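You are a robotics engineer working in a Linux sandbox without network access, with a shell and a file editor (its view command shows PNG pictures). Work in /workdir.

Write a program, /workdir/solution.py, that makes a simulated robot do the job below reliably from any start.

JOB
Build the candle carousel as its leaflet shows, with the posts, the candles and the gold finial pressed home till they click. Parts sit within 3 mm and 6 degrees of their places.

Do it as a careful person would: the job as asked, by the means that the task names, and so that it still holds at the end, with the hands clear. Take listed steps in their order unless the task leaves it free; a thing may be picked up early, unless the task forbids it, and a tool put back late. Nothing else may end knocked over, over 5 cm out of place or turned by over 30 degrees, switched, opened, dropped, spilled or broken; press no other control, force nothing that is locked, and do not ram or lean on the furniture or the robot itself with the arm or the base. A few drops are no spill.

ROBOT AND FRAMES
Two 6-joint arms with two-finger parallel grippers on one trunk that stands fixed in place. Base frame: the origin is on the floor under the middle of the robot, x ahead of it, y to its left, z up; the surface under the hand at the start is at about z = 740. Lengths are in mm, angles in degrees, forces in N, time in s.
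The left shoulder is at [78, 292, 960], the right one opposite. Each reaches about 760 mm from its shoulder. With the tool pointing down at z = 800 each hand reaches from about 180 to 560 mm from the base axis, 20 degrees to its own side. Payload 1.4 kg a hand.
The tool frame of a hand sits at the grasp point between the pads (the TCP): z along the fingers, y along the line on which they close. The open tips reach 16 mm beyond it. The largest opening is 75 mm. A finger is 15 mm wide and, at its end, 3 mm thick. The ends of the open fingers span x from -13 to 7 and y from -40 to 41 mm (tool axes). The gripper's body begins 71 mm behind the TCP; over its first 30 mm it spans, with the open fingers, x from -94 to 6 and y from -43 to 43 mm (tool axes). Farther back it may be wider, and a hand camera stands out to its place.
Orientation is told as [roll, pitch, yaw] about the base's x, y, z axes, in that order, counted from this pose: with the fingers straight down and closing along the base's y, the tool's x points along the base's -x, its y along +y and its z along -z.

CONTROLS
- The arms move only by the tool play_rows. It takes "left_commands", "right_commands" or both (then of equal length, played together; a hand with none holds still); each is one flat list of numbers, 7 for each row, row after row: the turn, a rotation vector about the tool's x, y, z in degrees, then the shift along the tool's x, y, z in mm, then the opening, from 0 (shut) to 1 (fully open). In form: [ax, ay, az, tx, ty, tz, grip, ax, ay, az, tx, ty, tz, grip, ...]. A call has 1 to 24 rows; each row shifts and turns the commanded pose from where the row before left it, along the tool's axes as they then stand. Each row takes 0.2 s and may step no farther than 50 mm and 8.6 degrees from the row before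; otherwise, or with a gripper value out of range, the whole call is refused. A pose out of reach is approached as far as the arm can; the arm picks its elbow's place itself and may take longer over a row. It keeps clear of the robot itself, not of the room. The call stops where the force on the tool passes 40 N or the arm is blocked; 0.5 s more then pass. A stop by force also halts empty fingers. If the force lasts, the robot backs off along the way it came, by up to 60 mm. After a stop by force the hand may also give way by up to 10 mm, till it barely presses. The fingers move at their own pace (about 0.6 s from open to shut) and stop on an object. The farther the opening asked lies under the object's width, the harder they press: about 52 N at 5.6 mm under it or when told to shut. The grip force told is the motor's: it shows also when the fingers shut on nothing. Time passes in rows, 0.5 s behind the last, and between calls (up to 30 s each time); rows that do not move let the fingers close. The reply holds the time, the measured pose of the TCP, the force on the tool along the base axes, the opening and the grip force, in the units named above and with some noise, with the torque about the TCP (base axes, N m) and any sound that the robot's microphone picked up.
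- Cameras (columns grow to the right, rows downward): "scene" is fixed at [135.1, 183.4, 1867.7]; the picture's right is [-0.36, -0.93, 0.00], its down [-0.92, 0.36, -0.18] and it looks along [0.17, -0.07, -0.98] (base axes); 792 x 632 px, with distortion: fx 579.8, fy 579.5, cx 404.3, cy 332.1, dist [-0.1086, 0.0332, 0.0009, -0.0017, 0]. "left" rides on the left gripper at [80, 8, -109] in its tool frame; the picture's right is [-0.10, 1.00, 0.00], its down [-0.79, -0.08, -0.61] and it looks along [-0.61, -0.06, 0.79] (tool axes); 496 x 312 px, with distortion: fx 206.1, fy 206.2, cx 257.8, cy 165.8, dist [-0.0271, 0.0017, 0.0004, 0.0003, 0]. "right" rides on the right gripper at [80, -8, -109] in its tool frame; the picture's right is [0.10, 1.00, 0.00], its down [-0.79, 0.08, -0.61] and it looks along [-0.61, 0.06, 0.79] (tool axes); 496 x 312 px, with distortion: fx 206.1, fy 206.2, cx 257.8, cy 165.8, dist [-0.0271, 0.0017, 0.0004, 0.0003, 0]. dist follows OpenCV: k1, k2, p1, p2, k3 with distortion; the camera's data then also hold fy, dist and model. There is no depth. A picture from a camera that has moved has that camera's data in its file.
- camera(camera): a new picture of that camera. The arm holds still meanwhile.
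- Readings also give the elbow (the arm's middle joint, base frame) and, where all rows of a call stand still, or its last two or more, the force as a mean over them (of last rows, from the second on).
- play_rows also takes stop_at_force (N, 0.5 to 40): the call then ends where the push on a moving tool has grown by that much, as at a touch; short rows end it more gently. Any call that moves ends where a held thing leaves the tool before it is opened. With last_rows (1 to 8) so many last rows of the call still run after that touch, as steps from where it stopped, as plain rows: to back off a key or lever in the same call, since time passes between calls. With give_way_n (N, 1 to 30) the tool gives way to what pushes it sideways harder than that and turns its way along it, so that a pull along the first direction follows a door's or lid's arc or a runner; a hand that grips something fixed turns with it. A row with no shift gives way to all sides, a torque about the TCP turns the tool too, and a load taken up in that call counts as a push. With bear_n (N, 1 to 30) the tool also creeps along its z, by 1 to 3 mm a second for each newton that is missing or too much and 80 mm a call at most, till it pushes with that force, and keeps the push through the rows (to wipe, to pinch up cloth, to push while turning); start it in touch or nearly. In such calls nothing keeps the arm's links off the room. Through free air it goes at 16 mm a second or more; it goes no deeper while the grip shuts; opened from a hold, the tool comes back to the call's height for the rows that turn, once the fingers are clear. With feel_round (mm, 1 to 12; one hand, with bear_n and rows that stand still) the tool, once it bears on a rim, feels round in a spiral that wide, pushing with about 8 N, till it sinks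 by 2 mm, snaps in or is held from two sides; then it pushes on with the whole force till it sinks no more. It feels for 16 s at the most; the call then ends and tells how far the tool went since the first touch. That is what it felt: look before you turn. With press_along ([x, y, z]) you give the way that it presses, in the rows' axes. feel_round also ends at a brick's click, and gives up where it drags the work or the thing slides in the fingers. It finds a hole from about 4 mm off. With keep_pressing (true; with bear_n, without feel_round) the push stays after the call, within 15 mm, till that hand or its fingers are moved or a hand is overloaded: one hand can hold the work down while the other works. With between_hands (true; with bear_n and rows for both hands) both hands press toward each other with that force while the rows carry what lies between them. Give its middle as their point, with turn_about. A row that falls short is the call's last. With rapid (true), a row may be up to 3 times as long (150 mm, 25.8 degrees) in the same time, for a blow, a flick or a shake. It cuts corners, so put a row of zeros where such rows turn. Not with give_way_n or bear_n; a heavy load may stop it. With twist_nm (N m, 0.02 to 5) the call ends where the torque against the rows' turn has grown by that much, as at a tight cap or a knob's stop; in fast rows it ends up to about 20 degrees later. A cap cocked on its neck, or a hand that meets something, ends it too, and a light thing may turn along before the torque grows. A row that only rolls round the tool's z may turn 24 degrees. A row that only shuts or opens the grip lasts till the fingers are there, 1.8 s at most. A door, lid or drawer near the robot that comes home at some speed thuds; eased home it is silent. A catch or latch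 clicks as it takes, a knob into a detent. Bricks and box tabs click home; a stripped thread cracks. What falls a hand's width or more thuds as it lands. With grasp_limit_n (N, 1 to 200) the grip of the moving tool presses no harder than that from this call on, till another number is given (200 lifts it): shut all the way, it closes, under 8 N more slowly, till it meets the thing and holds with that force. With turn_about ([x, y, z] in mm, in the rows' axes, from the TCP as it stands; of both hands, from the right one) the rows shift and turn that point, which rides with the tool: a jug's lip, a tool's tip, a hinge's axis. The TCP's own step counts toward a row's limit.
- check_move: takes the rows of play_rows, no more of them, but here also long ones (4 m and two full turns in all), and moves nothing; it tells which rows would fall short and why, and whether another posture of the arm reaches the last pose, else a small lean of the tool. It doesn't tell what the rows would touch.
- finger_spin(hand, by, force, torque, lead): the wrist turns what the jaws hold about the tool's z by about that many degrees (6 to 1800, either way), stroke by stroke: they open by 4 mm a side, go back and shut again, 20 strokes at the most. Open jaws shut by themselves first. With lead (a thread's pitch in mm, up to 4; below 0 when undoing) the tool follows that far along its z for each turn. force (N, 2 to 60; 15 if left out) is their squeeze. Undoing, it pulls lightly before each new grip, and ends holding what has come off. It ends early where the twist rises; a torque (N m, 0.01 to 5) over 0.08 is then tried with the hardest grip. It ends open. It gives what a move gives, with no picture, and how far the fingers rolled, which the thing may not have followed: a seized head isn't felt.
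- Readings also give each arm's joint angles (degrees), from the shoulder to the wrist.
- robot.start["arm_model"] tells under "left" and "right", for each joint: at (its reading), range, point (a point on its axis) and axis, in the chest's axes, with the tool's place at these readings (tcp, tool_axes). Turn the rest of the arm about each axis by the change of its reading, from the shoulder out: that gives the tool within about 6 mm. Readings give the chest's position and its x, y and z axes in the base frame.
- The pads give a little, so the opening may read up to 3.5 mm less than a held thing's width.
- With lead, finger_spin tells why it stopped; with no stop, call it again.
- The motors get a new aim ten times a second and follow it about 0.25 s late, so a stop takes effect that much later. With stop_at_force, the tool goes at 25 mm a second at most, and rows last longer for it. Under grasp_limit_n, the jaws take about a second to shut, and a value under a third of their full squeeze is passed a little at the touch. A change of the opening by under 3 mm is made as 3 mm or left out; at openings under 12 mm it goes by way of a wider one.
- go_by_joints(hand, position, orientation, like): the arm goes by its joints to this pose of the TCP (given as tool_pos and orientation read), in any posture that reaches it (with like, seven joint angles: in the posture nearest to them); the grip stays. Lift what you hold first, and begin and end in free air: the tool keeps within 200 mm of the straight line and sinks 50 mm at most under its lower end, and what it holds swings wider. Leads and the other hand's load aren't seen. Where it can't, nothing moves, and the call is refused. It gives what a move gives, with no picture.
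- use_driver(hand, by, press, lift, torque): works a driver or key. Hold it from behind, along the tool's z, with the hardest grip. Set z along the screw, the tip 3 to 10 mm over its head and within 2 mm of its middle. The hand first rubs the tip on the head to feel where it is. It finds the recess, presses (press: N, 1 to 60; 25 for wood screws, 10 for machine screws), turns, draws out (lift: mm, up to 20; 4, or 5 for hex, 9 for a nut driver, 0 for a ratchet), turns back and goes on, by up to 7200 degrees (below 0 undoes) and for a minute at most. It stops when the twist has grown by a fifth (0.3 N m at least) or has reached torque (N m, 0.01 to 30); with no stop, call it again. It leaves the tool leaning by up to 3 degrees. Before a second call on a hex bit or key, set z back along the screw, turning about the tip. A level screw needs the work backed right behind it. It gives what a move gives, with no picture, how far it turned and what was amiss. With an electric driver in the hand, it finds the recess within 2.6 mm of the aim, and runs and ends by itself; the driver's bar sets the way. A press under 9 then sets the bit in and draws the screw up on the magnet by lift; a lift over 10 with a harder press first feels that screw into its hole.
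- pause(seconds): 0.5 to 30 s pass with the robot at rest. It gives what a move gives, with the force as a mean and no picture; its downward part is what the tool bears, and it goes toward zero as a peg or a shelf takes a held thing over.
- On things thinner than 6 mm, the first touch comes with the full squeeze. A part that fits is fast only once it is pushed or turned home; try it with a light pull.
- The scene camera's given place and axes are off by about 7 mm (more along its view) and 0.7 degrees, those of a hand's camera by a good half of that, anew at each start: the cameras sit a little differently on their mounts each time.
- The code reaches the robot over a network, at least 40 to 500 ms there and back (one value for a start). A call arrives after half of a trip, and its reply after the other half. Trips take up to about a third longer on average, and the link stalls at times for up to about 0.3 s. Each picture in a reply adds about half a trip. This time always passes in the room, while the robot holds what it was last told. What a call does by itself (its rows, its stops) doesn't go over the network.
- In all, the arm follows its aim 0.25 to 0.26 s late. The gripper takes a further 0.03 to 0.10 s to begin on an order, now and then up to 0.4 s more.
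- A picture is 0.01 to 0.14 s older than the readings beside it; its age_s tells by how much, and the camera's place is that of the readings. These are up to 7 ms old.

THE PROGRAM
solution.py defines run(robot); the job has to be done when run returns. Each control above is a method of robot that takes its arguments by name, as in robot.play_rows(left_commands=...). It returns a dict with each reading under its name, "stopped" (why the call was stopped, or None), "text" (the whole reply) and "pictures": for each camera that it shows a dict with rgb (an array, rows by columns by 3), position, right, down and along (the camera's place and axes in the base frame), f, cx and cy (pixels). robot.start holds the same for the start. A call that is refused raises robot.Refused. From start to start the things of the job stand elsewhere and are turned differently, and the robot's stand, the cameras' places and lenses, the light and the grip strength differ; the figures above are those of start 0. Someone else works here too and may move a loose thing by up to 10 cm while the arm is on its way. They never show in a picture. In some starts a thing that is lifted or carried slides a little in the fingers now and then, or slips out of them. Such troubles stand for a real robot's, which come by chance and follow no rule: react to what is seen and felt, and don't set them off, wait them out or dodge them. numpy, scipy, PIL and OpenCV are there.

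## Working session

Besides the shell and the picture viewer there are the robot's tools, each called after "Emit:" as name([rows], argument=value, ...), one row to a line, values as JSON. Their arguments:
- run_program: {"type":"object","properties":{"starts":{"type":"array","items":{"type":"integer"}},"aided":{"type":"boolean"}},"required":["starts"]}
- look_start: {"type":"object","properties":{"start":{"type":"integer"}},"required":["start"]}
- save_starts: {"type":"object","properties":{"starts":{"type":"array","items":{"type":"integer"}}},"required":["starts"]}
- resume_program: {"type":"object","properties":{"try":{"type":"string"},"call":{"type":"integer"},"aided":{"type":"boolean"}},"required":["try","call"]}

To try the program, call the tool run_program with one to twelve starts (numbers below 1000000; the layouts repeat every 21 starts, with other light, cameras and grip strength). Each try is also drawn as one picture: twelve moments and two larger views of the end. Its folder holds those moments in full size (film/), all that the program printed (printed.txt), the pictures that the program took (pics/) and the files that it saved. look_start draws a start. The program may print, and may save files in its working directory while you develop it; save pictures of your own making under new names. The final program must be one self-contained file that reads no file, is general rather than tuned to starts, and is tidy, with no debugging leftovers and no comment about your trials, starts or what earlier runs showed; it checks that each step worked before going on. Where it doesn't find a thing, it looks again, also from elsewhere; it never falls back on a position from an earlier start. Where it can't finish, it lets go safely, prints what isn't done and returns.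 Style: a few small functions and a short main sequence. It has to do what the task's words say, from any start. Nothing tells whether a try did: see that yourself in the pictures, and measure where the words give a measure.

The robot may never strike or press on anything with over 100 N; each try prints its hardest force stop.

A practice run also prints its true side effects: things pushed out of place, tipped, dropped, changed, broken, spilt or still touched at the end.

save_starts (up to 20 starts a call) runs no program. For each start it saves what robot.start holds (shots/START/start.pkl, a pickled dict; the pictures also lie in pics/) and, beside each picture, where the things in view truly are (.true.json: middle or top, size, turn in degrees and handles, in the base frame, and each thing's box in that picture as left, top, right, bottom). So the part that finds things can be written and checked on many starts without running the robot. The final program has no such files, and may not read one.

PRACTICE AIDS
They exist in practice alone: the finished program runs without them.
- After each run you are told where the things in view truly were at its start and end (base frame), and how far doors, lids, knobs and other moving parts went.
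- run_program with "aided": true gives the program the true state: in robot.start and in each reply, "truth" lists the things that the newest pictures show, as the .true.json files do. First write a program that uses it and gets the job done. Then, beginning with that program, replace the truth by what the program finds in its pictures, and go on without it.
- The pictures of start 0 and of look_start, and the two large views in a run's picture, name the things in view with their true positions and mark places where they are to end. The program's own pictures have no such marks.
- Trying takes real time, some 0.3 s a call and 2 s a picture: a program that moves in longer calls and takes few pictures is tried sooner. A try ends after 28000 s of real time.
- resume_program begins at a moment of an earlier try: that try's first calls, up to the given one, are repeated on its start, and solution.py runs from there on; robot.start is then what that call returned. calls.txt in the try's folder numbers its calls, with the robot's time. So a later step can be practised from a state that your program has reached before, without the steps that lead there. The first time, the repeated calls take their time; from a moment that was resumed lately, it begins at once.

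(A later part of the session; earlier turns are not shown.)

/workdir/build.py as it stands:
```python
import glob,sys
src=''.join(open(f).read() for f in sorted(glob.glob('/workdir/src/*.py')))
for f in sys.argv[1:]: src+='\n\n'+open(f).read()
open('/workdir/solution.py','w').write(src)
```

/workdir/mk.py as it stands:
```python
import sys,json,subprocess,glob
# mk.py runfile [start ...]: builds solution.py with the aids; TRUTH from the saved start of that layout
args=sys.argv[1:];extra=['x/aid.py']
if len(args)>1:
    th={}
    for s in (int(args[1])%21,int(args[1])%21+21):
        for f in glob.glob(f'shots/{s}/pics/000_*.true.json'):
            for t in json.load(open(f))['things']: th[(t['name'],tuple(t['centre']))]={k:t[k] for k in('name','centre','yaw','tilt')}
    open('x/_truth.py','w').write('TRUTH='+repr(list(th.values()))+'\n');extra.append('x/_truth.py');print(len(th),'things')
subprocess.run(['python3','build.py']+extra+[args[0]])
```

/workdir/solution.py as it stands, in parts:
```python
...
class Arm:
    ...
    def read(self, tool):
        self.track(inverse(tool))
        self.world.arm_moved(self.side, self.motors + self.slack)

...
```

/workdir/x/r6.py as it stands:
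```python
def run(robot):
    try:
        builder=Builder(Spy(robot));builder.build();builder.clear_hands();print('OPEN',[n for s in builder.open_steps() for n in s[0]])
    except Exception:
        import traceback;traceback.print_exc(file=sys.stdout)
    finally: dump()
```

```bash
cd /workdir && cat src/l_shop.py src/m_work.py src/n_seat.py
```

```text
# ---------------------------------------------------------------- looking round

class Trouble(Exception):
    """A step did not go as planned."""


BIG = ["base", "block", "fan", "turntable", "bridge"]
THINGS = BIG + ["toadstool 1", "toadstool 2", "tree", "finial", "post 1", "post 2"] + [f"candle {k}" for k in range(1, 5)]
LOOKOUTS = [(440, 230), (480, -200), (400, 450), (330, 30), (560, 40), (330, -400), (570, 400), (570, -380), (260, 280)]
SAFE_HEIGHT = TABLE + 190


class Shop:
    """The robot at the table, with what it knows."""

    def __init__(self, robot):
        self.robot, self.world = robot, World(robot.start)
        self.arms = {side: Arm(robot, self.world, side) for side in SIDES}
        self.parked, self.hands_seen, self.last_seen, self.tried = set(), set(), {}, Counter()

    def travel(self, side, T, floor=TABLE, step=36.0):
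        """Takes a hand and what it holds to pose T, round everything else."""
        world, arm = self.world, self.arms[side]
        held = world.children(side)
        load = carry(world.relative(side, held[0]), world.shape(held[0]).skin[::3]) if held else ()
        room = Room(world, side, max(T[0, 3], arm.pose()[0, 3]) + 35, floor)
        way = room.route(arm.pose(), T, hand_shape(side, round(max(arm.opening, arm.width))), load)
        if way is None:
            raise Trouble(f"the {side} hand has no free way")
        self.parked.discard(side)
        reply = arm.glide(way, step)
        log('   travel', side, len(way), 'err', gap(T, arm.pose())[:3], 't', reply['t'], heard(reply))  #D
        if reply["stopped"] or np.linalg.norm(gap(T, arm.pose())[:3]) > 25:
            raise Trouble(f"the {side} hand did not arrive")

    def back_off(self, side):
        """Draws a hand away from the work: straight up if it holds a part, else the roomiest way."""
        arm, held = self.arms[side], self.world.children(side)
        T, hand = arm.pose(), self.world.hands[side]
        room = Room(self.world, side, T[0, 3] + 35)
        ways = [(0, rise_from(held[0])), (0, 20)] if held else [(65, 0), (35, 35), (0, 60), (0, 35), (30, 0)]
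        ends = [lifted(T @ pose([0, 0, -back]), up) for back, up in ways]
        narrows = [min(room.clearance(nudged(T, gap(T, X) * share), hand) for share in (0.3, 0.6, 1)) for X in ends]
        if max(narrows) > -50:
            arm.move(ends[np.argmax(np.minimum(narrows, 0 if held else 30))], step=12)

    def park(self, *sides):
        for side in sides:
            if side not in self.parked:
                bearing = (105 if side == "left" else -105) * DEG
                self.travel(side, pose(SHOULDERS[side] + rz(bearing) @ [290, 0, 75], facing(bearing, 15 * DEG)))
                self.parked.add(side)

    def use(self, side):
        """Clears the table for one arm."""
        self.park(*(other for other in SIDES if other != side))
        return self.arms[side]

    def view(self, point, distance, floor=TABLE):
        """Points one hand's camera at a place from about this distance. Gives that hand's side."""
        options = []
        for side in (side for side in SIDES if not self.world.children(side)):
            room, hand = Room(self.world, side, 0, floor), hand_shape(side, 75)
            bearing = np.arctan2(*(point - SHOULDERS[side])[1::-1])
            for tilt, aside, farther in product((0, 12, 25, 40), (0, -25, 25, -50, 50), (1, 1.2, 1.5)):
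                R, ray = (facing(bearing + aside * DEG, angle * DEG) for angle in (tilt, tilt + 20))
                T = pose(point - farther * distance * ray[:, 2] - R @ self.world.stated_mount[side][:3, 3], R)
                cost = abs(tilt - 20) + abs(aside) / 2 + 100 * farther + np.linalg.norm(point - SHOULDERS[side]) / 5
                options.append((cost, room, hand, T))
        for _, room, hand, T in sorted(options, key=lambda option: option[0]):
            if room.reserve(T)[1] > 8 and room.clearance(T, hand) > 22:
                self.use(room.side).opening = 75
                self.travel(room.side, T, floor)
                return room.side
        raise Trouble("no hand can look there")

    def picture(self, side):
        """A picture from a hand's camera, or with side "scene" from the fixed one."""
        if side == "scene":
            return Picture(self.robot.camera(camera=side)["pictures"][side], self.world.tints[side])
        picture, state = self.arms[side].picture(), (side, round(self.arms[side].width / 12))
        if state not in self.hands_seen:
            self.hands_seen.add(state)
            self.world.observe(picture, side + " camera", side)
        return picture

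    def look(self, side, *names, spins=()):
        """Brings the poses of some things up to date. Gives those that are where they should be.

        spins tells which of them may have turned on the spot, and by how many degrees."""
        world, picture, camera, seen = self.world, self.picture(side), side + " camera", []
        out, before = [], freeze(self)  #D
        for name in names:
            e, e2 = world.relative(camera, name), world.relative(world.parent[name], name)  #D
            found = world.observe(picture, camera, name)
            if name in spins and find_spin(world, picture, camera, name, spins[name]):
                found = world.observe(picture, camera, name)
            if (found or 0) >= FOUND:
                seen.append(name)
            if found is not None: out.append(f'{name} {found:.2f} ' + '%.1f/%.1f' % tuple(np.linalg.norm(carry(a, world.shape(name).middle) - carry(b, world.shape(name).middle)) for a, b in ((e, world.relative(camera, name)), (e2, world.relative(world.parent[name], name)))))  #D
        snap(self, side, 'look', before=before, names=names, spins=spins); log('   look', len(LOG) - 1, ', '.join(out))  #D
        return seen

    def survey(self, side):
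        """Checks everything that a camera shows, and looks for what is missing or has moved."""
        world, picture, camera = self.world, self.picture(side), side + " camera"
        out, before = [], freeze(self)  #D
        shares = {name: world.observe(picture, camera, name) for name in self.known()}
        out += [f'{n} {f:.2f}' for n, f in shares.items() if f is not None]  #D
        for name, found in shares.items():
            if found is not None and found < FOUND and world.parent.get(name, "") is None:
                score = search(world, picture, camera, name)
                out.append(f'RE {name} {score:.2f}')  #D
                if score < SURE and found < 0.2 and side != "scene" and not world.children(name):
                    self.lose(name)
        for name in self.missing():
            score = search(world, picture, camera, name)
            out.append(f'NEW {name} {score:.2f}')  #D
        snap(self, side, 'survey', before=before); log('   survey', side, len(LOG) - 1, ', '.join(out))  #D

    def known(self):
        """The things whose places are known, each after what it stands on."""
        return sorted((name for name in THINGS if name in self.world.parent), key=lambda name: len(self.world.chain(name)))

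    def missing(self):
        return [name for name in THINGS if name not in self.world.parent]

    def lose(self, name):
        self.last_seen[name] = self.world.pose(name)[:2, 3]
        self.world.forget(name)

    def find_missing(self, first=()):
        """Looks from one place after the other until everything is found."""
        for point in [*(self.last_seen[name] for name in self.missing() if name in self.last_seen), *first, *LOOKOUTS]:
            if self.missing():
                with suppress(Trouble):
                    self.survey(self.view(np.r_[point, TABLE], 340, SAFE_HEIGHT))

    def take_stock(self):
        self.survey("scene")
        self.park(*SIDES)
        self.survey("scene")
        for point in LOOKOUTS[:2]:
            self.survey(self.view(np.r_[point, TABLE], 340, SAFE_HEIGHT))
        self.find_missing([self.world.pose("block")[:2, 3]] if "block" in self.world.parent else [])

    def inspect(self, name):
        """Looks closely at a thing that lies on its side, to be sure which way it points."""
        side = self.view(carry(self.world.pose(name), self.world.shape(name).middle), 200)
        self.lose(name)
        self.survey(side)
        if name not in self.world.parent:
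            raise Trouble(f"the {name} is not where it was")


# ---------------------------------------------------------------- handling parts

class Handler(Shop):
    """Takes parts and puts them down."""

    def landmarks(self, name):
        """The other things that stand on the same foot as this one."""
        foot = self.world.chain(name)[-1]
        return [other for other in self.known() if other != name and self.world.chain(other)[-1] == foot
                and kind(other) != "candle"]

    def held(self):
        """The part in the fingers, if any."""
        for side, arm in self.arms.items():
            for name in self.world.children(side):
                if arm.width > PARTS[kind(name)].width - 4.5:
                    return name
                print(f"the {name} slipped out of the fingers")
                log('SLIPPED', name, arm.pose()[:3, 3], heard(arm.reply))  #D
                self.lose(name)
        return None

    def reach_for(self, name, side, T):
        """Brings the open fingers round a part, to pose T as the part stands now."""
        world, arm = self.world, self.use(side)
        arm.opening, on_part = PARTS[kind(name)].width + GAPE, inv(world.pose(name)) @ T
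        room, hand = Room(world, side, T[0, 3] + 35), hand_shape(side, arm.opening)
        stands = [room.within_reach(lifted(T @ pose([0, 0, -back]), up))
                  for back, up in ((90, 0), (50, 40), (0, 75), (65, 0), (0, 50), (0, 35))]
        stands = (X for X in sorted(stands, key=lambda X: -min(room.clearance(X, hand), 15))
                  if room.route(X, T, hand) is not None and room.route(arm.pose(), X, hand) is not None)
        self.travel(side, next(stands, lifted(T, LIFT)))
        if name not in self.look(side, *self.landmarks(name), name):
            raise Trouble(f"the {name} is not where it was")
        self.travel(side, world.pose(name) @ on_part, step=15)
        self.look(side, *self.landmarks(name), name)
        for _ in range(3):
            off = gap(arm.pose(), world.pose(name) @ on_part)[:3] @ arm.pose()[:3, :3]
            log('   grasp err', off)  #D
            if np.abs(off).max() < 2.2:
                break
            arm.move(world.pose(name) @ on_part, 10)
        if np.abs(off).max() > 6:
            raise Trouble(f"the fingers did not get round the {name}")

    def close_on(self, name, side):
        """Shuts the fingers, which centres the part between them and lays it flat against them."""
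        world, arm, part = self.world, self.arms[side], PARTS[kind(name)]
        arm.grip(0)
        log('   width', arm.width, arm.reply[side + '_grip_force'], heard(arm.reply))  #D
        if not -4 < arm.width - part.width < 2.5:
            arm.grip(part.width + GAPE)
            raise Trouble(f"the fingers did not close on the {name}")
        L, flat = world.relative(side, name), np.array([1, 0, 1])
        R = swing(L[:3, 2], unit(L[:3, 2] * flat)) @ L[:3, :3]
        if name == "bridge":
            R = swing(R[:, 0], unit(R[:, 0] * flat)) @ R
        world.put(name, side, pose(carry(L, part.height * UP) * flat - part.height * R[:, 2], R), doubts(0))
        world.loosen(name, np.r_[0.7, 0.3, 0.7, np.array([0.5, 1.2, 0.5]) * DEG], part.height * R[:, 2])

    def check_hold(self, name, *others, spins=()):
        """Makes sure that a part is still in the fingers and finds how it sits there. Gives the others that were seen."""
        if self.held() != name:
            raise Trouble(f"the {name} is lost")
        side = self.world.parent[name]
        seen = self.look(side, *others, name, spins=spins)
        if name not in seen:
            self.world.allow_slip(name, 3)
            if name not in self.look(side, name, spins={"fan": 23}):
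                raise Trouble(f"the {name} sits badly in the fingers")
        return set(seen) - {name}

    def take(self, name, grip):
        self.tried[name, grip.side, grip.lean] += 1
        self.reach_for(name, grip.side, grip.pick)
        self.close_on(name, grip.side)
        arm = self.arms[grip.side]
        arm.move(lifted(arm.pose(), lift_for(name)), step=10)
        log('   lifted', arm.width, heard(arm.reply))  #D
        self.check_hold(name, spins={"fan": 23})
        log('   in hand', D(gap(self.world.anchor[name], self.world.relative(grip.side, name))))  #D

    def let_go(self, name, side, parent, local, deviations):
        """Opens the fingers on a part that now rests at a pose in its parent, and draws the hand back."""
        self.arms[side].relax()
        self.arms[side].grip(PARTS[kind(name)].width + GAPE)
        self.world.put(name, parent, local, deviations)
        self.back_off(side)

    def carrying(self, name, S, T):
        """The tool's pose, turned as near to T as can be, that gives the held part the place and the axis of S."""
        L = self.world.relative(self.world.parent[name], name)
        R = T[:3, :3] @ L[:3, :3]
        R = swing(R[:, 2], S[:3, 2]) @ R
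        if name == "bridge":
            R = swing(R[:, 0], S[:3, 0] * np.sign(S[:3, 0] @ R[:, 0])) @ R
        return pose(S[:3, 3], R) @ inv(L)

    def set_down(self, name, poses):
        """Puts the held part on the table, in the first of these poses that the hand can give it."""
        side = self.world.parent[name]
        arm = self.arms[side]
        for P in poses:
            T = placing(self.world, name, P, 25)[1]
            if T is not None:
                break
        else:
            raise Trouble(f"there is no place for the {name}")
        self.travel(side, lifted(T, 25))
        self.check_hold(name)
        arm.follow(arm.line(lifted(self.carrying(name, P, T), -3), 4))
        here = self.world.pose(name)
        rest = pose(np.r_[here[:2, 3], P[2, 3]], swing(here[:3, 2], P[:3, 2]) @ here[:3, :3])
        self.let_go(name, side, None, rest, doubts([4, 4, 0.4], 0.2 if P[2, 2] > 0.7 else 2, 5))
        self.look(side, name)


# ---------------------------------------------------------------- seating a part

# The spots that are tried in turn round the place where a seat seems to be: away from the arm, and to its left.
TRIES = [(0, 0), (0, 0), (-1.6, 0), (1.6, 0), (-3.2, 0), (3.2, 0), (0, 1.5), (0, -1.5)]
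CREEP_SCATTER = {0: 0.1 * DEG, 2: 0.18 * DEG, 3: 0.19 * DEG, 4: 0.14 * DEG, 5: 0.14 * DEG}
DIP = np.eye(6)[1]


class Seating:
    """Brings the held part into one seat."""

    def __init__(self, handler, name, parent, seat):
        self.handler, self.world, self.name, self.parent, self.seat = handler, handler.world, name, parent, seat
        self.side, self.part = handler.world.parent[name], PARTS[kind(name)]
        self.arm, self.shift = handler.arms[self.side], np.zeros(3)

    def target(self, height):
        return pose(self.shift) @ self.world.pose(self.parent) @ pose(self.seat + height * UP)

    def goal(self, height):
        return self.handler.carrying(self.name, self.target(height), self.stance)

    def off(self):
        """Where the part's foot is from its seat."""
        return self.world.relative(self.parent, self.name)[:3, 3] - self.seat

    def say(self, tag):  #D
        w, r = self.world, self.arm.reply; L = w.relative(self.parent, self.name)  #D
        log('   ', tag, self.off() @ w.pose(self.parent)[:3, :3].T @ rz(self.arm.motors[0]), 'tilt %.1f' % (np.hypot(*L[:2, 2]) / DEG), 'yaw %.1f' % (np.arctan(L[1, 0] / L[0, 0]) / DEG) if self.name == 'bridge' else '', 'F', np.round(r.get(self.side + '_mean force', r[self.side + '_contact_force'])), 't', r['t'], heard(r))  #D

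    def look(self, spin=0):
        spins = {"turntable": spin} if spin and kind(self.name) in FIGURES else ()
        others = [other for other in self.handler.known() if "base" in self.world.chain(other) and kind(other) != "candle"]
        if not self.handler.check_hold(self.name, *others, spins=spins) - {"toadstool 1", "toadstool 2", "tree"}:
            raise Trouble("the base is not where it was")

    def landing(self, q, rim):
        """By how much the part misses at a rim, and leans, if the shoulder alone lowers it from joint angles q;
        and the angle that the shoulder has to go for each mm."""
        marks = np.array([(*socket, 0) for socket in SOCKETS] if self.name == "bridge" else [(0, 0, 0)])
        seat, L = inv(self.target(rim)), self.world.relative(self.side, self.name)
        now, lower = (seat @ self.world.tool_at(self.side, q + angle * DIP) @ L for angle in (0, 0.01))
        fall = now[2, 3] - lower[2, 3]
        there = nudged(now, gap(now, lower) * now[2, 3] / fall)
        return np.r_[(carry(there, marks) - np.sign(now[0, 0]) * marks)[:, :2].ravel(), 15 * there[:2, 2]], 0.01 / fall

    def line_up(self, rim):
        """Corrects the aim with one joint at a time. Tells whether there was anything to correct."""
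        for count in range(7):
            q, options = self.arm.motors + self.arm.slack, []
            miss = self.landing(q, rim)[0]
            log('      miss', miss, 'z %.1f' % self.off()[2])  #D
            if np.hypot(miss[:-2:2], miss[1:-2:2]).max() < 0.65 or self.off()[2] < rim + 2:
                return count > 0
            for joint, scatter in CREEP_SCATTER.items():
                rate = (self.landing(q + np.eye(6)[joint] * 1e-3, rim)[0] - miss) * 1e3
                angle = np.clip(-rate @ miss / (rate @ rate), -DEG, DEG)
                options.append((np.sum((miss + rate * angle) ** 2) + rate @ rate * scatter ** 2, joint, angle))
            log('      creep', min(options)[1] + 1, '%.2f' % (min(options)[2] / DEG))  #D
            self.arm.creep(*min(options)[1:])
        return True

    def sink(self, height, enough, step):
        """Lowers the part, with a light push if need be. Tells whether it got down far enough."""
        for beyond in (0, 7):
            self.arm.follow(self.arm.line(self.goal(height - beyond), step))
            self.say('sink')  #D
            if self.off()[2] < enough:
                return True
        return False

    def attempt(self, rim, above):
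        """One try to get past the rim and down to the seat, from a height above the rim."""
        arm = self.arm
        q = self.world.solve(self.side, self.goal(rim))
        arm.move(self.world.tool_at(self.side, q - above * self.landing(q, rim)[1] * DIP), step=6)
        self.say('hover')  #D
        self.look(spin=20)
        if self.line_up(rim):
            self.look()
            self.line_up(rim)
        arm.creep(1, (self.off()[2] - rim + 2.5) * self.landing(arm.motors, rim)[1])
        self.say('drop')  #D
        loose = 5 if self.part.clicks else 2.5
        if not (self.sink(rim - 7.5, rim - 4.5, 2) and self.sink(-2.5, loose, 4)):
            return False
        arm.relax()
        self.world.loosen(self.side + " play", 2 * PLAY)
        self.look()
        self.say('in')  #D
        return np.hypot(*self.off()[:2]) < 3 and self.off()[2] < loose + 0.5

    def thread(self, stance):
        """Lowers the part into its seat, with the tool turned about as in this stance."""
        self.stance = stance
        self.handler.travel(self.side, lifted(stance, self.part.travel + 22))
        self.look(spin=60)
        if self.name == "bridge":
            self.arm.move(self.goal(self.part.travel + 8), step=6)
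            self.look()
        rim, above = (17, 10) if self.name == "bridge" else (self.part.travel, 6)
        for spot in TRIES:
            self.shift = rz(self.arm.motors[0]) @ [*spot, 0]
            if self.attempt(rim, above):
                return
            self.say('MISS')  #D
            self.arm.move(lifted(self.arm.pose(), max(rim + above - self.off()[2], 0) + 5), step=6)
            self.look(spin=60)
        raise Trouble(f"the {self.name} did not go into its seat")

    def push(self, newtons):
        """A downward force, leaning outward the more the harder it is, which spares the wrist."""
        return newtons * (rz(self.arm.motors[0])[:, 0] * newtons / 200 - UP)

    def can_press(self):
        foot = self.world.relative(self.side, self.name)[:3, 3]
        return np.abs(deflection(self.arm.motors, self.push(40), foot)[3:]).max() < 19 * DEG

    def press(self):
        """Pushes the part down, harder and harder, till it clicks."""
        arm = self.arm
        q, foot, level = arm.motors + arm.slack, self.world.relative(self.side, self.name)[:3, 3], self.off()[2]
        for newtons in (8, 15, 22, 28, 34, 40, 45, 50):
            if arm.clicked:
                break
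            reply = arm.follow([q] * 2, [self.push(newtons - 3), self.push(newtons)], foot, 2)
            self.say(f'press {newtons}')  #D
            if reply["stopped"] or self.off()[2] < min(level, 0) - 5 - 0.35 * newtons:
                break
        if not arm.clicked:
            arm.relax()
            raise Trouble(f"the {self.name} did not click")

    def release(self):
        """Lets go, and checks that the part stays in its seat."""
        world, name, parent = self.world, self.name, self.parent
        R = world.relative(parent, name)[:3, :3]
        home, spin = pose(self.seat, swing(R[:, 2], UP) @ R), 0.5 if name == "bridge" else 5
        self.handler.let_go(name, self.side, parent, home, doubts([0.8, 0.8, 2.5], 1.5, spin))
        seen = name in self.handler.look(self.side, *self.handler.landmarks(name), name, spins={name: 60} if name == "turntable" else ())
        off = gap(world.anchor[name], world.relative(parent, name))
        log('   seated', name, D(off), 'clicked', self.arm.clicked, seen)  #D
        if self.arm.clicked or seen and np.hypot(*off[:2]) < 2.5 and off[2] < (6 if self.part.clicks else 3):
            firm = self.arm.clicked or not self.part.clicks
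            world.put(name, parent, nudged(world.anchor[name], off * [0, 0, not firm, 0, 0, 1]), doubts(0.35, 0.5, spin / 2))
        elif seen:
            world.put(name, None, world.pose(name), doubts(1, 1, spin))
            raise Trouble(f"the {name} does not sit right")
        else:
            self.handler.lose(name)
            raise Trouble(f"the {name} did not stay in its seat")
```

```bash
cd /workdir && cat src/o_build.py; cat x/mock.py; cat x/ed.py
```

```text
# ---------------------------------------------------------------- building

class Builder(Handler):
    """Goes through the leaflet's steps."""

    def __init__(self, robot):
        super().__init__(robot)
        self.clicked, self.spins, self.stock_taken = set(), 0, False

    def done(self, name, parent):
        return self.world.parent.get(name) == parent and (name in self.clicked or not PARTS[kind(name)].clicks)

    def open_steps(self):
        """The steps that are not done, each with the parts that it still lacks."""
        steps = [([name for name in names if not self.done(name, parent)], parent, seats) for names, parent, seats in STEPS]
        return [step for step in steps if step[0]]

    def free_seats(self, parent, seats):
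        """The seats that may be filled next: any peg, else the farthest one."""
        free = sorted((np.array(seat, float) for seat in seats if not self.world.occupied(parent, seat)),
                      key=lambda seat: -carry(self.world.pose(parent), seat)[0])
        return free if parent == "turntable" else free[:1]

    def finish(self, seating):
        """Presses the part home if it takes that and the hand stands well for it, and lets go."""
        if seating.part.clicks and (seating.arm.clicked or seating.can_press()):
            seating.press()
            self.clicked.add(seating.name)
        seating.release()

    def insert(self, name, parent, seats):
        """Brings the held part into one of some seats."""
        world = self.world
        _, T, seat = max(((*placing(world, name, world.pose(parent) @ pose(seat), rise_from(name)), seat) for seat in seats),
                         key=lambda option: option[0])
        if T is None:
            self.set_down(name, free_poses(world, name))
            raise Trouble(f"the {name} could not reach its seat as it was held")
        seating = Seating(self, name, parent, seat)
        seating.arm.clicked = False
        seating.thread(T)
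        self.finish(seating)

    def press_home(self, name, parent, seats):
        """Takes a part that sits loosely in its seat from above, and presses it home."""
        world = self.world
        seat = min(np.array(seats, float), key=lambda seat: np.linalg.norm(seat - world.anchor[name][:3, 3]))
        ways = holds(world, name, world.pose(name), 15, set(product(SIDES, range(5, 43))))
        (side, lean), (_, T) = max(ways, key=lambda way: way[1][0] - abs(way[0][1] - 22) / 2, default=[(None, None)] * 2)
        if side is None:
            raise Trouble(f"no hand can press the {name}")
        log(name, 'regrip', side, lean)  #D
        self.reach_for(name, side, T)
        self.arms[side].clicked = False
        self.close_on(name, side)
        self.finish(Seating(self, name, parent, seat))

    def spin_turntable(self, angle):
        """Turns the turntable by its shaft, by up to this angle."""
        world, strokes = self.world, []
        P, way = world.pose("turntable"), int(np.sign(angle))
        for side, lean in product(SIDES, (15, 30, 45)):
            room, hand, run = Room(world, side, P[0, 3] + 35), hand_shape(side, PARTS["turntable"].width + GAPE), []
            for T in tool_poses("turntable", P, hold("turntable", lean))[::way]:
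                score = comfort(room, T, 0)
                run = run + [(score, T)] if score > 0 and room.clearance(T, hand) > 6 else []
                part = run[-max(round(abs(angle) / (10 * DEG)), 2) - 1:]
                if len(part) > 1:
                    strokes.append((10 * len(part) + min(score for score, _ in part), side, [T for _, T in part]))
        if not strokes:
            raise Trouble("no hand can turn the turntable")
        _, side, poses = max(strokes, key=lambda stroke: stroke[0])
        log('  spin', angle / DEG, side, len(poses))  #D
        arm = self.arms[side]
        self.reach_for("turntable", side, poses[0])
        arm.grip(0)
        L, start, P = world.relative(side, "turntable"), arm.pose(), world.pose("turntable")
        arm.follow([world.solve(side, P @ pose([0, 0, 0], rz(way * 5 * DEG * k)) @ inv(P) @ start)
                    for k in range(1, 2 * len(poses) - 1)])
        R = (inv(world.pose("base")) @ arm.pose() @ L)[:3, :3]
        log('   spun', (inv(world.pose("base")) @ arm.pose() @ L)[:3, 3], arm.reply[side + '_contact_force'], arm.width, heard(arm.reply))  #D
        self.let_go("turntable", side, "base", pose(STEPS[0][2][0], swing(R[:, 2], UP) @ R), doubts(0.35, 0.5, 4))
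        self.look(side, "base", "turntable", *world.children("turntable"), spins={"turntable": 40})

    def face_peg(self, name, seats):
        """Turns the turntable so that a free peg faces the arm that takes this figure."""
        P = self.world.pose("turntable")
        side = max(holds(self.world, name, self.world.pose(name), LIFT), default=[["left"]],
                   key=lambda way: way[1][0] - np.linalg.norm(SHOULDERS[way[0][0]] - P[:3, 3]) / 10)[0][0]
        shoulder = carry(inv(P), SHOULDERS[side])
        self.spin_turntable(min((np.angle(complex(*shoulder[:2]) / complex(*seat[:2])) for seat in seats), key=abs))

    def slide_base(self, goal):
        """Slides the bare base by its pin to a pose."""
        world, options, P = self.world, [], self.world.pose("base")
        log('move base', D(gap(P, goal)))  #D
        for side, lean in product(SIDES, PARTS["base"].leans):
            room = Room(world, side)
            poses = [T for T in tool_poses("base", P, hold("base", lean)) if comfort(room, goal @ inv(P) @ T, 25) > 25]
            options.append((*best_pose(room, "base", P, poses, 25), side))
        score, T, side = max(options, key=lambda option: option[0])
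        if score < 0:
            raise Trouble("no hand can reach the base")
        arm = self.arms[side]
        self.reach_for("base", side, T)
        arm.grip(0)
        L = world.relative(side, "base")
        path = arm.line(goal @ inv(L), 8)
        arm.follow(path, [3.5 * UP + unit(gap(P, goal)[:3])] * len(path))
        now = arm.pose() @ L
        log('   dragged', D(gap(goal, now)), arm.reply[side + '_contact_force'], arm.width)  #D
        flat = pose(np.r_[now[:2, 3], TABLE], swing(now[:3, 2], UP) @ now[:3, :3])
        self.let_go("base", side, None, flat, doubts([5, 5, 0.3], 0.1, 6))
        self.look(side, "base")

    def bring_base_near(self):
        """Puts the bare base where the hands can build on it, if it does not stand so."""
        for _ in range(3):
            goal = None if buildable(self.world, self.world.pose("base")) else choose_base_pose(self.world)
            if goal is None:
                return
            self.slide_base(goal)

    def fetch(self, names, parent, seats):
        """Takes one of these parts so that it can go into one of these seats, or does what that needs first."""
        world = self.world
        self.survey("scene")
        self.find_missing()
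        names = [name for name in names if name in world.parent]
        if not names or parent not in world.parent:
            raise Trouble("a part cannot be found")
        if not world.children("base"):
            self.bring_base_near()
        for name in names:
            if world.pose(name)[2, 2] < 0.7:
                self.inspect(name)
        seats, on_pegs = self.free_seats(parent, seats), kind(names[0]) in FIGURES
        options = [(grip, name) for name in names for seat in seats
                   for grip in [choose_grip(world, name, world.pose(parent) @ pose(seat), self.tried)] if grip]
        grip, name = max(options, key=lambda option: option[0].score, default=(None, names[0]))
        log(name, grip and '%.0f %s %d' % grip[:3], 't', max(a.reply['t'] for a in self.arms.values()))  #D
        if on_pegs and (not grip or grip.score < GOOD_GRIP) and self.spins < 2:
            self.spins += 1
            return self.face_peg(name, seats)
        if grip:
            self.spins = 0
            return self.take(name, grip)
        relays = (choose_relay(world, name, world.pose(parent) @ pose(seat), self.tried) for seat in seats)
        relay = next(filter(None, relays), None)
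        if not relay:
            self.spins = 0
            raise Trouble(f"no hand can take the {name} to its seat")
        log('relay', relay[0][:3], relay[1][:3, 3], relay[1][:3, 2])  #D
        self.take(name, relay[0])
        return self.set_down(name, [relay[1], *free_poses(world, name)])

    def advance(self, names, parent, seats):
        """Does the next thing that a step needs."""
        held, loose = self.held(), [name for name in names if self.world.parent.get(name) == parent]
        if not self.stock_taken:
            self.take_stock()
            self.stock_taken = True
        elif held in names and parent in self.world.parent:
            self.insert(held, parent, self.free_seats(parent, seats))
        elif held:
            self.set_down(held, free_poses(self.world, held))
        elif loose:
            self.press_home(loose[0], parent, seats)
        else:
            self.fetch(names, parent, seats)

    def recover(self, troubles):
        """Draws the hands back and looks round; after repeated trouble puts the held part aside."""
        name = self.held()
        for side, arm in self.arms.items():
            if side not in self.parked:
                if not self.world.children(side):
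                    arm.grip(min(75, max(arm.opening, arm.width + GAPE)))
                self.back_off(side)
                self.survey(side)
        self.survey("scene")
        if name and troubles % 3 == 0:
            self.set_down(name, free_poses(self.world, name))

    def build(self):
        """Works till all steps are done, or till one part has given too much trouble."""
        troubles, shaken = Counter(), False
        while steps := self.open_steps():
            stage = len(steps), len(steps[0][0])
            try:
                if shaken:
                    shaken = False
                    self.recover(troubles[stage])
                else:
                    self.advance(*steps[0])
            except Trouble as trouble:
                print(trouble)
                log('TROUBLE', trouble)  #D
                troubles[stage], shaken = troubles[stage] + 1, True
                if troubles[stage] > PATIENCE:
                    return

    def clear_hands(self):
        """Puts down whatever is still held and takes both hands away."""
        if name := self.held():
            with suppress(Trouble):
                self.back_off(self.world.parent[name])
                self.set_down(name, free_poses(self.world, name))
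        for side in SIDES:
            for _ in range(3):
                try:
                    self.park(side)
                except Trouble:
                    self.back_off(side)


PATIENCE = 7
# kinematic dry run of the whole logic with an ideal arm and an oracle for vision
exec(open('/workdir/x/q2.py').read().split("if __name__")[0])
from scipy.spatial.transform import Rotation as Rot
class Mock:
    def __init__(s,st):
        s.start=st;s.T={x:tool_reading(st,x) for x in SIDES};s.o={x:75. for x in SIDES};s.t=0;s.last=None;s.shop=None
    def rep(s,text=''):
        r=dict(t=round(s.t,1),stopped=None,text=text)
        for x in SIDES:
            r[x+'_tool_pos']=s.T[x][:3,3]+SHOULDERS[x];r[x+'_orientation']=Rot.from_matrix(s.T[x][:3,:3]@DOWNWARD).as_euler('xyz')/DEG;r[x+'_opening']=s.o[x];r[x+'_contact_force']=0;r[x+'_grip_force']=0
        return r
    def go_by_joints(s,**k): return s.rep()
    def play_rows(s,**k):
        for x in SIDES:
            for r in np.reshape(k.get(x+'_commands',[]),(-1,7)):
                s.T[x]=s.T[x]@pose(r[3:6],turn(r[:3]*DEG));s.t+=.2
                s.o[x]=r[6]*75 if r[6] else s.shop.wanted
        s.t+=.6;return s.rep()
LINES=[]
def log(*w): LINES.append(' '.join(map(str,w)))
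FRICTION=FRICTION*1e-6;BACKLASH=BACKLASH*0
def freeze(*a): pass
def snap(*a,**k): pass
def _press(s): s.arm.clicked=True
Seating.press=_press
class B(Builder):
    def look(s,side,*n,**k): return list(n)
    def survey(s,side): pass
    def picture(s,side): pass
    def inspect(s,name): s.view(carry(s.world.pose(name),s.world.shape(name).middle),200)
    def reach_for(s,name,*a): s.wanted=PARTS[kind(name)].width-1;super().reach_for(name,*a)
_route=Room.route
def route(s,a,b,hand,load=()):
    r=_route(s,a,b,hand,load)
    if r is None and sys._getframe(1).f_code.co_name=='travel': log('no route',sys._getframe(2).f_code.co_name,*['%s c%.0f r%.0f q%s'%(T[:3,3].round(),s.clearance(T,hand,load),s.reserve(T)[1],(s.reserve(T)[0]/DEG).round()) for T in (a,b)])
    return r
Room.route=route
def dry(s):
    m=Mock(start(s));b=B(m);m.shop=b;W=world_of(s)
    if 'block' not in W.parent:
        W.put('block',None,pose([520,-140,740],rz(-1.5)),doubts(1))
        for n,p in zip(('post 1','post 2','candle 1','candle 2','candle 3','candle 4'),((0,30),(60,30),(-60,-30),(0,-30),(60,-30),(-60,30))): W.put(n,'block',pose([*p,5]),doubts(.5,.5))
    for n in W.things(): b.world.put(n,W.parent[n],W.anchor[n],doubts(.3))
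    for a in b.arms.values(): a.learn_lag=lambda:0
    LINES.clear();t0=time.time()
    try: b.build();b.clear_hands()
    except Exception as e:
        import traceback;LINES.append('TROUBLE '+(repr(e) if isinstance(e,RuntimeError) else traceback.format_exc()[-420:]))
    print(s,'%.0fs cpu %.0fs sim'%(time.time()-t0,m.t),'OPEN' if b.open_steps() else 'ok','|'.join(l.strip().split(' t ')[0].replace('toadstool','toad').replace('left','l').replace('right','r') for l in LINES if l.startswith(('TROUBLE','relay','move base','  spin','finial','no ','the ')) or 'v' in sys.argv and not l.startswith('   ')),flush=True)
if __name__=='__main__':
    for s in sys.argv[1:]:
        if s!='v': dry(int(s))
def sub(f,a,b):
    f='/workdir/src/'+f+'.py';s=open(f).read();assert s.count(a)==1,(f,s.count(a),a);open(f,'w').write(s.replace(a,b))
def between(f,a,b,new):
    f='/workdir/src/'+f+'.py';s=open(f).read();i=s.index(a);j=s.index(b,i) if b else len(s);open(f,'w').write(s[:i]+new+s[j:])
```

```bash
cd /workdir && python3 mk.py x/r6.py && python3 -c "import ast;ast.parse(open('solution.py').read())" && wc -l solution.py
```

```text
2011 solution.py
```

Emit:
run_program(starts=[0,4,6,8,10,12], aided=true)

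```text
start 0: the program ran to its end; ended at 3686 s after 2107 calls; force stops 0; side effects: none; picture: runs/020_start0/film.png
truly, at the start (base frame, mm): carousel base middle [457.0, 194.0, 768.0], turned -178.0 degrees; carousel turntable middle [489.0, 493.0, 829.0], turned 116.0 degrees; wooden fir tree middle [321.0, 339.0, 771.0], turned 141.0 degrees; wooden toadstool middle [285.0, 429.0, 763.0], turned 177.0 degrees; wooden toadstool middle [362.0, 598.0, 763.0], turned 77.0 degrees; green bridge middle [224.0, 244.0, 747.0], turned -84.0 degrees; carousel fan wheel middle [348.0, -160.0, 752.0], turned -65.0 degrees; turned post middle [565.0, -36.0, 818.0], turned -86.0 degrees; turned post middle [570.0, -96.0, 818.0], turned -86.0 degrees; red carousel candle middle [501.0, 19.0, 778.0], turned -86.0 degrees; red carousel candle middle [505.0, -41.0, 778.0], turned -86.0 degrees; red carousel candle middle [510.0, -101.0, 778.0], turned -86.0 degrees; red carousel candle middle [560.0, 24.0, 778.0], turned -86.0 degrees; gold finial middle [302.0, 144.0, 751.0], turned -91.0 degrees; drilled storage block middle [535.0, -39.0, 751.0], turned -86.0 degrees
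truly, at the end (base frame, mm): carousel base middle [480.0, 132.0, 768.0], turned -165.0 degrees; carousel turntable middle [480.0, 131.0, 855.0], turned -113.0 degrees; wooden fir tree middle [463.0, 162.0, 805.0], turned 104.0 degrees; wooden toadstool middle [628.0, 280.0, 755.0], turned 140.0 degrees; wooden toadstool middle [484.0, 99.0, 797.0], turned 157.0 degrees; green bridge middle [480.0, 132.0, 897.0], turned 15.0 degrees; carousel fan wheel middle [480.0, 132.0, 923.0], turned -54.0 degrees; turned post middle [555.0, 152.0, 833.0], turned -92.0 degrees; turned post middle [404.0, 111.0, 833.0], turned -22.0 degrees; red carousel candle middle [519.0, 207.0, 793.0], turned -22.0 degrees; red carousel candle middle [440.0, 57.0, 793.0], turned -64.0 degrees; red carousel candle middle [407.0, 176.0, 793.0], turned -91.0 degrees; gold finial middle [480.0, 131.0, 953.0], turned 163.0 degrees
the toadstool 2 did not go into its seat
the toadstool 2 did not go into its seat
the base is not where it was
the toadstool 1 did not go into its seat
the tree did not go into its seat
the tree could not reach its seat as it was held
the tree did not go into its seat
the candle 1 did not go into its seat
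the candle 1 did not go into its seat
the candle 1 did not go into its seat
the finial did not go into its seat
the finial did not go into its seat
OPEN []

start 4: the program ran to its end; ended at 1600 s after 1020 calls; force stops 0; side effects: none; picture: runs/020_start4/film.png
truly, at the start (base frame, mm): carousel base middle [494.0, 31.0, 768.0], turned 92.0 degrees; carousel turntable middle [520.0, 276.0, 829.0], turned 113.0 degrees; wooden fir tree middle [386.0, 446.0, 771.0], turned -102.0 degrees; wooden toadstool middle [264.0, 272.0, 763.0], turned -86.0 degrees; wooden toadstool middle [383.0, 285.0, 763.0], turned -166.0 degrees; green bridge middle [324.0, 111.0, 747.0], turned 101.0 degrees; carousel fan wheel middle [321.0, -298.0, 752.0], turned -132.0 degrees; turned post middle [557.0, -189.0, 818.0], turned -96.0 degrees; turned post middle [551.0, -249.0, 818.0], turned -96.0 degrees; red carousel candle middle [503.0, -124.0, 778.0], turned -96.0 degrees; red carousel candle middle [497.0, -183.0, 778.0], turned -96.0 degrees; red carousel candle middle [491.0, -243.0, 778.0], turned -96.0 degrees; red carousel candle middle [563.0, -130.0, 778.0], turned -96.0 degrees; gold finial middle [248.0, 364.0, 751.0], turned -29.0 degrees; drilled storage block middle [527.0, -186.0, 751.0], turned -96.0 degrees; carousel leaflet middle [738.0, -29.0, 873.0], turned -86.0 degrees
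truly, at the end (base frame, mm): carousel base middle [493.0, 29.0, 768.0], turned 94.0 degrees; carousel turntable middle [493.0, 29.0, 855.0], turned 46.0 degrees; wooden fir tree middle [386.0, 446.0, 771.0], turned -102.0 degrees; wooden toadstool middle [360.0, -84.0, 763.0], turned -113.0 degrees; wooden toadstool middle [395.0, 175.0, 763.0], turned 153.0 degrees; green bridge middle [324.0, 111.0, 747.0], turned 101.0 degrees; carousel fan wheel middle [321.0, -298.0, 752.0], turned -132.0 degrees; turned post middle [557.0, -189.0, 818.0], turned -96.0 degrees; turned post middle [551.0, -249.0, 818.0], turned -96.0 degrees; red carousel candle middle [503.0, -124.0, 778.0], turned -96.0 degrees; red carousel candle middle [497.0, -183.0, 778.0], turned -96.0 degrees; red carousel candle middle [491.0, -243.0, 778.0], turned -96.0 degrees; red carousel candle middle [563.0, -130.0, 778.0], turned -96.0 degrees; gold finial middle [248.0, 364.0, 751.0], turned -29.0 degrees
the toadstool 2 did not go into its seat
the toadstool 2 did not go into its seat
the toadstool 2 did not go into its seat
the toadstool 2 did not go into its seat
the toadstool 2 did not go into its seat
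the toadstool 2 did not go into its seat
the toadstool 1 did not go into its seat
the toadstool 1 did not go into its seat
OPEN ['toadstool 1', 'toadstool 2', 'tree', 'post 1', 'post 2', 'candle 1', 'candle 2', 'candle 3', 'candle 4', 'bridge', 'fan', 'finial']

start 6: the program ran to its end; ended at 1328 s after 765 calls; force stops 0; side effects: none; picture: runs/020_start6/film.png
truly, at the start (base frame, mm): carousel base middle [465.0, -50.0, 768.0], turned -90.0 degrees; carousel turntable middle [476.0, 180.0, 829.0], turned 19.0 degrees; wooden fir tree middle [386.0, -190.0, 771.0], turned -33.0 degrees; wooden toadstool middle [456.0, 292.0, 763.0], turned 147.0 degrees; wooden toadstool middle [629.0, 108.0, 763.0], turned 104.0 degrees; green bridge middle [317.0, -92.0, 747.0], turned 98.0 degrees; carousel fan wheel middle [422.0, -461.0, 752.0], turned 162.0 degrees; turned post middle [614.0, -273.0, 818.0], turned -94.0 degrees; turned post middle [610.0, -333.0, 818.0], turned -94.0 degrees; red carousel candle middle [559.0, -209.0, 778.0], turned -94.0 degrees; red carousel candle middle [554.0, -269.0, 778.0], turned -94.0 degrees; red carousel candle middle [550.0, -329.0, 778.0], turned -94.0 degrees; red carousel candle middle [618.0, -213.0, 778.0], turned -94.0 degrees; gold finial middle [287.0, 56.0, 751.0], turned 159.0 degrees; drilled storage block middle [584.0, -271.0, 751.0], turned -94.0 degrees
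truly, at the end (base frame, mm): carousel base middle [463.0, -45.0, 768.0], turned -90.0 degrees; carousel turntable middle [464.0, -45.0, 855.0], turned -29.0 degrees; wooden fir tree middle [446.0, -17.0, 805.0], turned -30.0 degrees; wooden toadstool middle [390.0, -230.0, 763.0], turned 109.0 degrees; wooden toadstool middle [379.0, 108.0, 763.0], turned 92.0 degrees; green bridge middle [317.0, -92.0, 747.0], turned 98.0 degrees; carousel fan wheel middle [422.0, -461.0, 752.0], turned 162.0 degrees; turned post middle [614.0, -273.0, 818.0], turned -94.0 degrees; turned post middle [610.0, -333.0, 818.0], turned -94.0 degrees; red carousel candle middle [559.0, -209.0, 778.0], turned -94.0 degrees; red carousel candle middle [554.0, -269.0, 778.0], turned -94.0 degrees; red carousel candle middle [550.0, -329.0, 778.0], turned -94.0 degrees; red carousel candle middle [618.0, -213.0, 778.0], turned -94.0 degrees
no hand can take the toadstool 1 to its seat
the toadstool 1 is not where it was
the toadstool 1 is not where it was
the toadstool 2 did not go into its seat
the toadstool 2 did not go into its seat
the toadstool 2 did not go into its seat
the toadstool 1 did not go into its seat
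the toadstool 1 did not go into its seat
OPEN ['toadstool 1', 'toadstool 2', 'post 1', 'post 2', 'candle 1', 'candle 2', 'candle 3', 'candle 4', 'bridge', 'fan', 'finial']

start 8: the program ran to its end; ended at 1603 s after 902 calls; force stops 0; side effects: none; picture: runs/020_start8/film.png
truly, at the start (base frame, mm): carousel base middle [499.0, 221.0, 768.0], turned -82.0 degrees; carousel turntable middle [538.0, 420.0, 829.0], turned 12.0 degrees; wooden fir tree middle [420.0, 427.0, 771.0], turned 120.0 degrees; wooden toadstool middle [344.0, 188.0, 763.0], turned 28.0 degrees; wooden toadstool middle [431.0, 526.0, 763.0], turned 151.0 degrees; green bridge middle [307.0, 52.0, 747.0], turned 0.0 degrees; carousel fan wheel middle [315.0, -88.0, 752.0], turned -121.0 degrees; turned post middle [546.0, -44.0, 818.0], turned -105.0 degrees; turned post middle [530.0, -102.0, 818.0], turned -105.0 degrees; red carousel candle middle [504.0, 29.0, 778.0], turned -105.0 degrees; red carousel candle middle [488.0, -28.0, 778.0], turned -105.0 degrees; red carousel candle middle [473.0, -86.0, 778.0], turned -105.0 degrees; red carousel candle middle [562.0, 14.0, 778.0], turned -105.0 degrees; gold finial middle [278.0, 382.0, 751.0], turned 92.0 degrees; drilled storage block middle [517.0, -36.0, 751.0], turned -105.0 degrees
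truly, at the end (base frame, mm): carousel base middle [497.0, 199.0, 768.0], turned -81.0 degrees; carousel turntable middle [497.0, 199.0, 855.0], turned -129.0 degrees; wooden fir tree middle [520.0, 227.0, 805.0], turned 12.0 degrees; wooden toadstool middle [507.0, 163.0, 797.0], turned 67.0 degrees; wooden toadstool middle [462.0, 205.0, 797.0], turned 108.0 degrees; green bridge middle [498.0, 198.0, 897.0], turned 99.0 degrees; carousel fan wheel middle [497.0, 199.0, 923.0], turned -44.0 degrees; turned post middle [509.0, 122.0, 833.0], turned -95.0 degrees; turned post middle [485.0, 276.0, 833.0], turned -66.0 degrees; red carousel candle middle [550.0, 266.0, 793.0], turned -57.0 degrees; red carousel candle middle [445.0, 132.0, 793.0], turned -87.0 degrees; red carousel candle middle [567.0, 151.0, 793.0], turned -135.0 degrees; red carousel candle middle [427.0, 247.0, 793.0], turned -56.0 degrees; gold finial middle [497.0, 199.0, 953.0], turned 173.0 degrees
the turntable does not sit right
the toadstool 2 did not go into its seat
the toadstool 2 did not go into its seat
the toadstool 1 did not go into its seat
the candle 1 sits badly in the fingers
OPEN []

start 10: the program ran to its end; ended at 1351 s after 874 calls; force stops 0; side effects: carousel toadstool0 is still touched; picture: runs/020_start10/film.png
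truly, at the start (base frame, mm): carousel base middle [489.0, 42.0, 768.0], turned -104.0 degrees; carousel turntable middle [549.0, 316.0, 829.0], turned -85.0 degrees; wooden fir tree middle [276.0, 287.0, 771.0], turned -102.0 degrees; wooden toadstool middle [441.0, 286.0, 763.0], turned -62.0 degrees; wooden toadstool middle [416.0, 223.0, 763.0], turned -4.0 degrees; green bridge middle [290.0, 150.0, 747.0], turned -65.0 degrees; carousel fan wheel middle [441.0, -206.0, 752.0], turned -167.0 degrees; turned post middle [629.0, -200.0, 818.0], turned -93.0 degrees; turned post middle [626.0, -260.0, 818.0], turned -93.0 degrees; red carousel candle middle [573.0, -137.0, 778.0], turned -93.0 degrees; red carousel candle middle [569.0, -197.0, 778.0], turned -93.0 degrees; red carousel candle middle [566.0, -257.0, 778.0], turned -93.0 degrees; red carousel candle middle [633.0, -140.0, 778.0], turned -93.0 degrees; gold finial middle [577.0, 216.0, 751.0], turned 51.0 degrees; drilled storage block middle [599.0, -199.0, 751.0], turned -93.0 degrees
truly, at the end (base frame, mm): carousel base middle [495.0, 38.0, 768.0], turned -103.0 degrees; carousel turntable middle [494.0, 38.0, 855.0], turned -19.0 degrees; wooden fir tree middle [483.0, 7.0, 805.0], turned -80.0 degrees; wooden toadstool middle [-27.0, 574.0, 1023.0], turned 174.0 degrees; wooden toadstool middle [333.0, 234.0, 754.0], turned -114.0 degrees; green bridge middle [290.0, 150.0, 747.0], turned -65.0 degrees; carousel fan wheel middle [441.0, -206.0, 752.0], turned -167.0 degrees; turned post middle [629.0, -200.0, 818.0], turned -93.0 degrees; turned post middle [626.0, -260.0, 818.0], turned -93.0 degrees; red carousel candle middle [573.0, -137.0, 778.0], turned -93.0 degrees; red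 carousel candle middle [569.0, -197.0, 778.0], turned -93.0 degrees; red carousel candle middle [566.0, -257.0, 778.0], turned -93.0 degrees; red carousel candle middle [633.0, -140.0, 778.0], turned -93.0 degrees; gold finial middle [577.0, 216.0, 751.0], turned 51.0 degrees
the toadstool 1 did not go into its seat
the toadstool 1 did not go into its seat
the toadstool 1 slipped out of the fingers
the toadstool 1 is lost
the toadstool 2 did not go into its seat
the toadstool 2 did not go into its seat
the toadstool 2 did not go into its seat
the fingers did not close on the toadstool 2
the toadstool 2 sits badly in the fingers
the toadstool 2 sits badly in the fingers
the toadstool 2 sits badly in the fingers
the toadstool 2 sits badly in the fingers
the toadstool 2 sits badly in the fingers
the toadstool 2 sits badly in the fingers
the toadstool 2 sits badly in the fingers
the toadstool 2 sits badly in the fingers
OPEN ['toadstool 1', 'toadstool 2', 'post 1', 'post 2', 'candle 1', 'candle 2', 'candle 3', 'candle 4', 'bridge', 'fan', 'finial']

start 12: the program ran to its end; ended at 309 s after 137 calls; force stops 0; side effects: none; picture: runs/020_start12/film.png
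truly, at the start (base frame, mm): carousel base middle [460.0, 135.0, 768.0], turned -83.0 degrees; carousel turntable middle [555.0, 373.0, 829.0], turned 95.0 degrees; wooden fir tree middle [279.0, 329.0, 771.0], turned -99.0 degrees; wooden toadstool middle [401.0, 458.0, 763.0], turned 164.0 degrees; wooden toadstool middle [343.0, 474.0, 763.0], turned 66.0 degrees; green bridge middle [265.0, 152.0, 747.0], turned -60.0 degrees; carousel fan wheel middle [347.0, -111.0, 752.0], turned -8.0 degrees; turned post middle [592.0, -107.0, 818.0], turned -88.0 degrees; turned post middle [594.0, -167.0, 818.0], turned -88.0 degrees; red carousel candle middle [530.0, -49.0, 778.0], turned -88.0 degrees; red carousel candle middle [532.0, -109.0, 778.0], turned -88.0 degrees; red carousel candle middle [534.0, -169.0, 778.0], turned -88.0 degrees; red carousel candle middle [590.0, -47.0, 778.0], turned -88.0 degrees; gold finial middle [372.0, 298.0, 751.0], turned 80.0 degrees
truly, at the end (base frame, mm): carousel base middle [459.0, 135.0, 768.0], turned -83.0 degrees; carousel turntable middle [491.0, 341.0, 829.0], turned 70.0 degrees; wooden fir tree middle [279.0, 329.0, 771.0], turned -99.0 degrees; wooden toadstool middle [401.0, 458.0, 763.0], turned 164.0 degrees; wooden toadstool middle [343.0, 474.0, 763.0], turned 66.0 degrees; green bridge middle [265.0, 152.0, 747.0], turned -60.0 degrees; carousel fan wheel middle [347.0, -111.0, 752.0], turned -8.0 degrees; turned post middle [592.0, -107.0, 818.0], turned -88.0 degrees; turned post middle [594.0, -167.0, 818.0], turned -88.0 degrees; red carousel candle middle [530.0, -49.0, 778.0], turned -88.0 degrees; red carousel candle middle [532.0, -109.0, 778.0], turned -88.0 degrees; red carousel candle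 middle [534.0, -169.0, 778.0], turned -88.0 degrees; red carousel candle middle [590.0, -47.0, 778.0], turned -88.0 degrees; gold finial middle [372.0, 298.0, 751.0], turned 80.0 degrees
the turntable is not where it was
the base is not where it was
the base is not where it was
the base is not where it was
the base is not where it was
the base is not where it was
the base is not where it was
the base is not where it was
OPEN ['turntable', 'toadstool 1', 'toadstool 2', 'tree', 'post 1', 'post 2', 'candle 1', 'candle 2', 'candle 3', 'candle 4', 'bridge', 'fan', 'finial']
```

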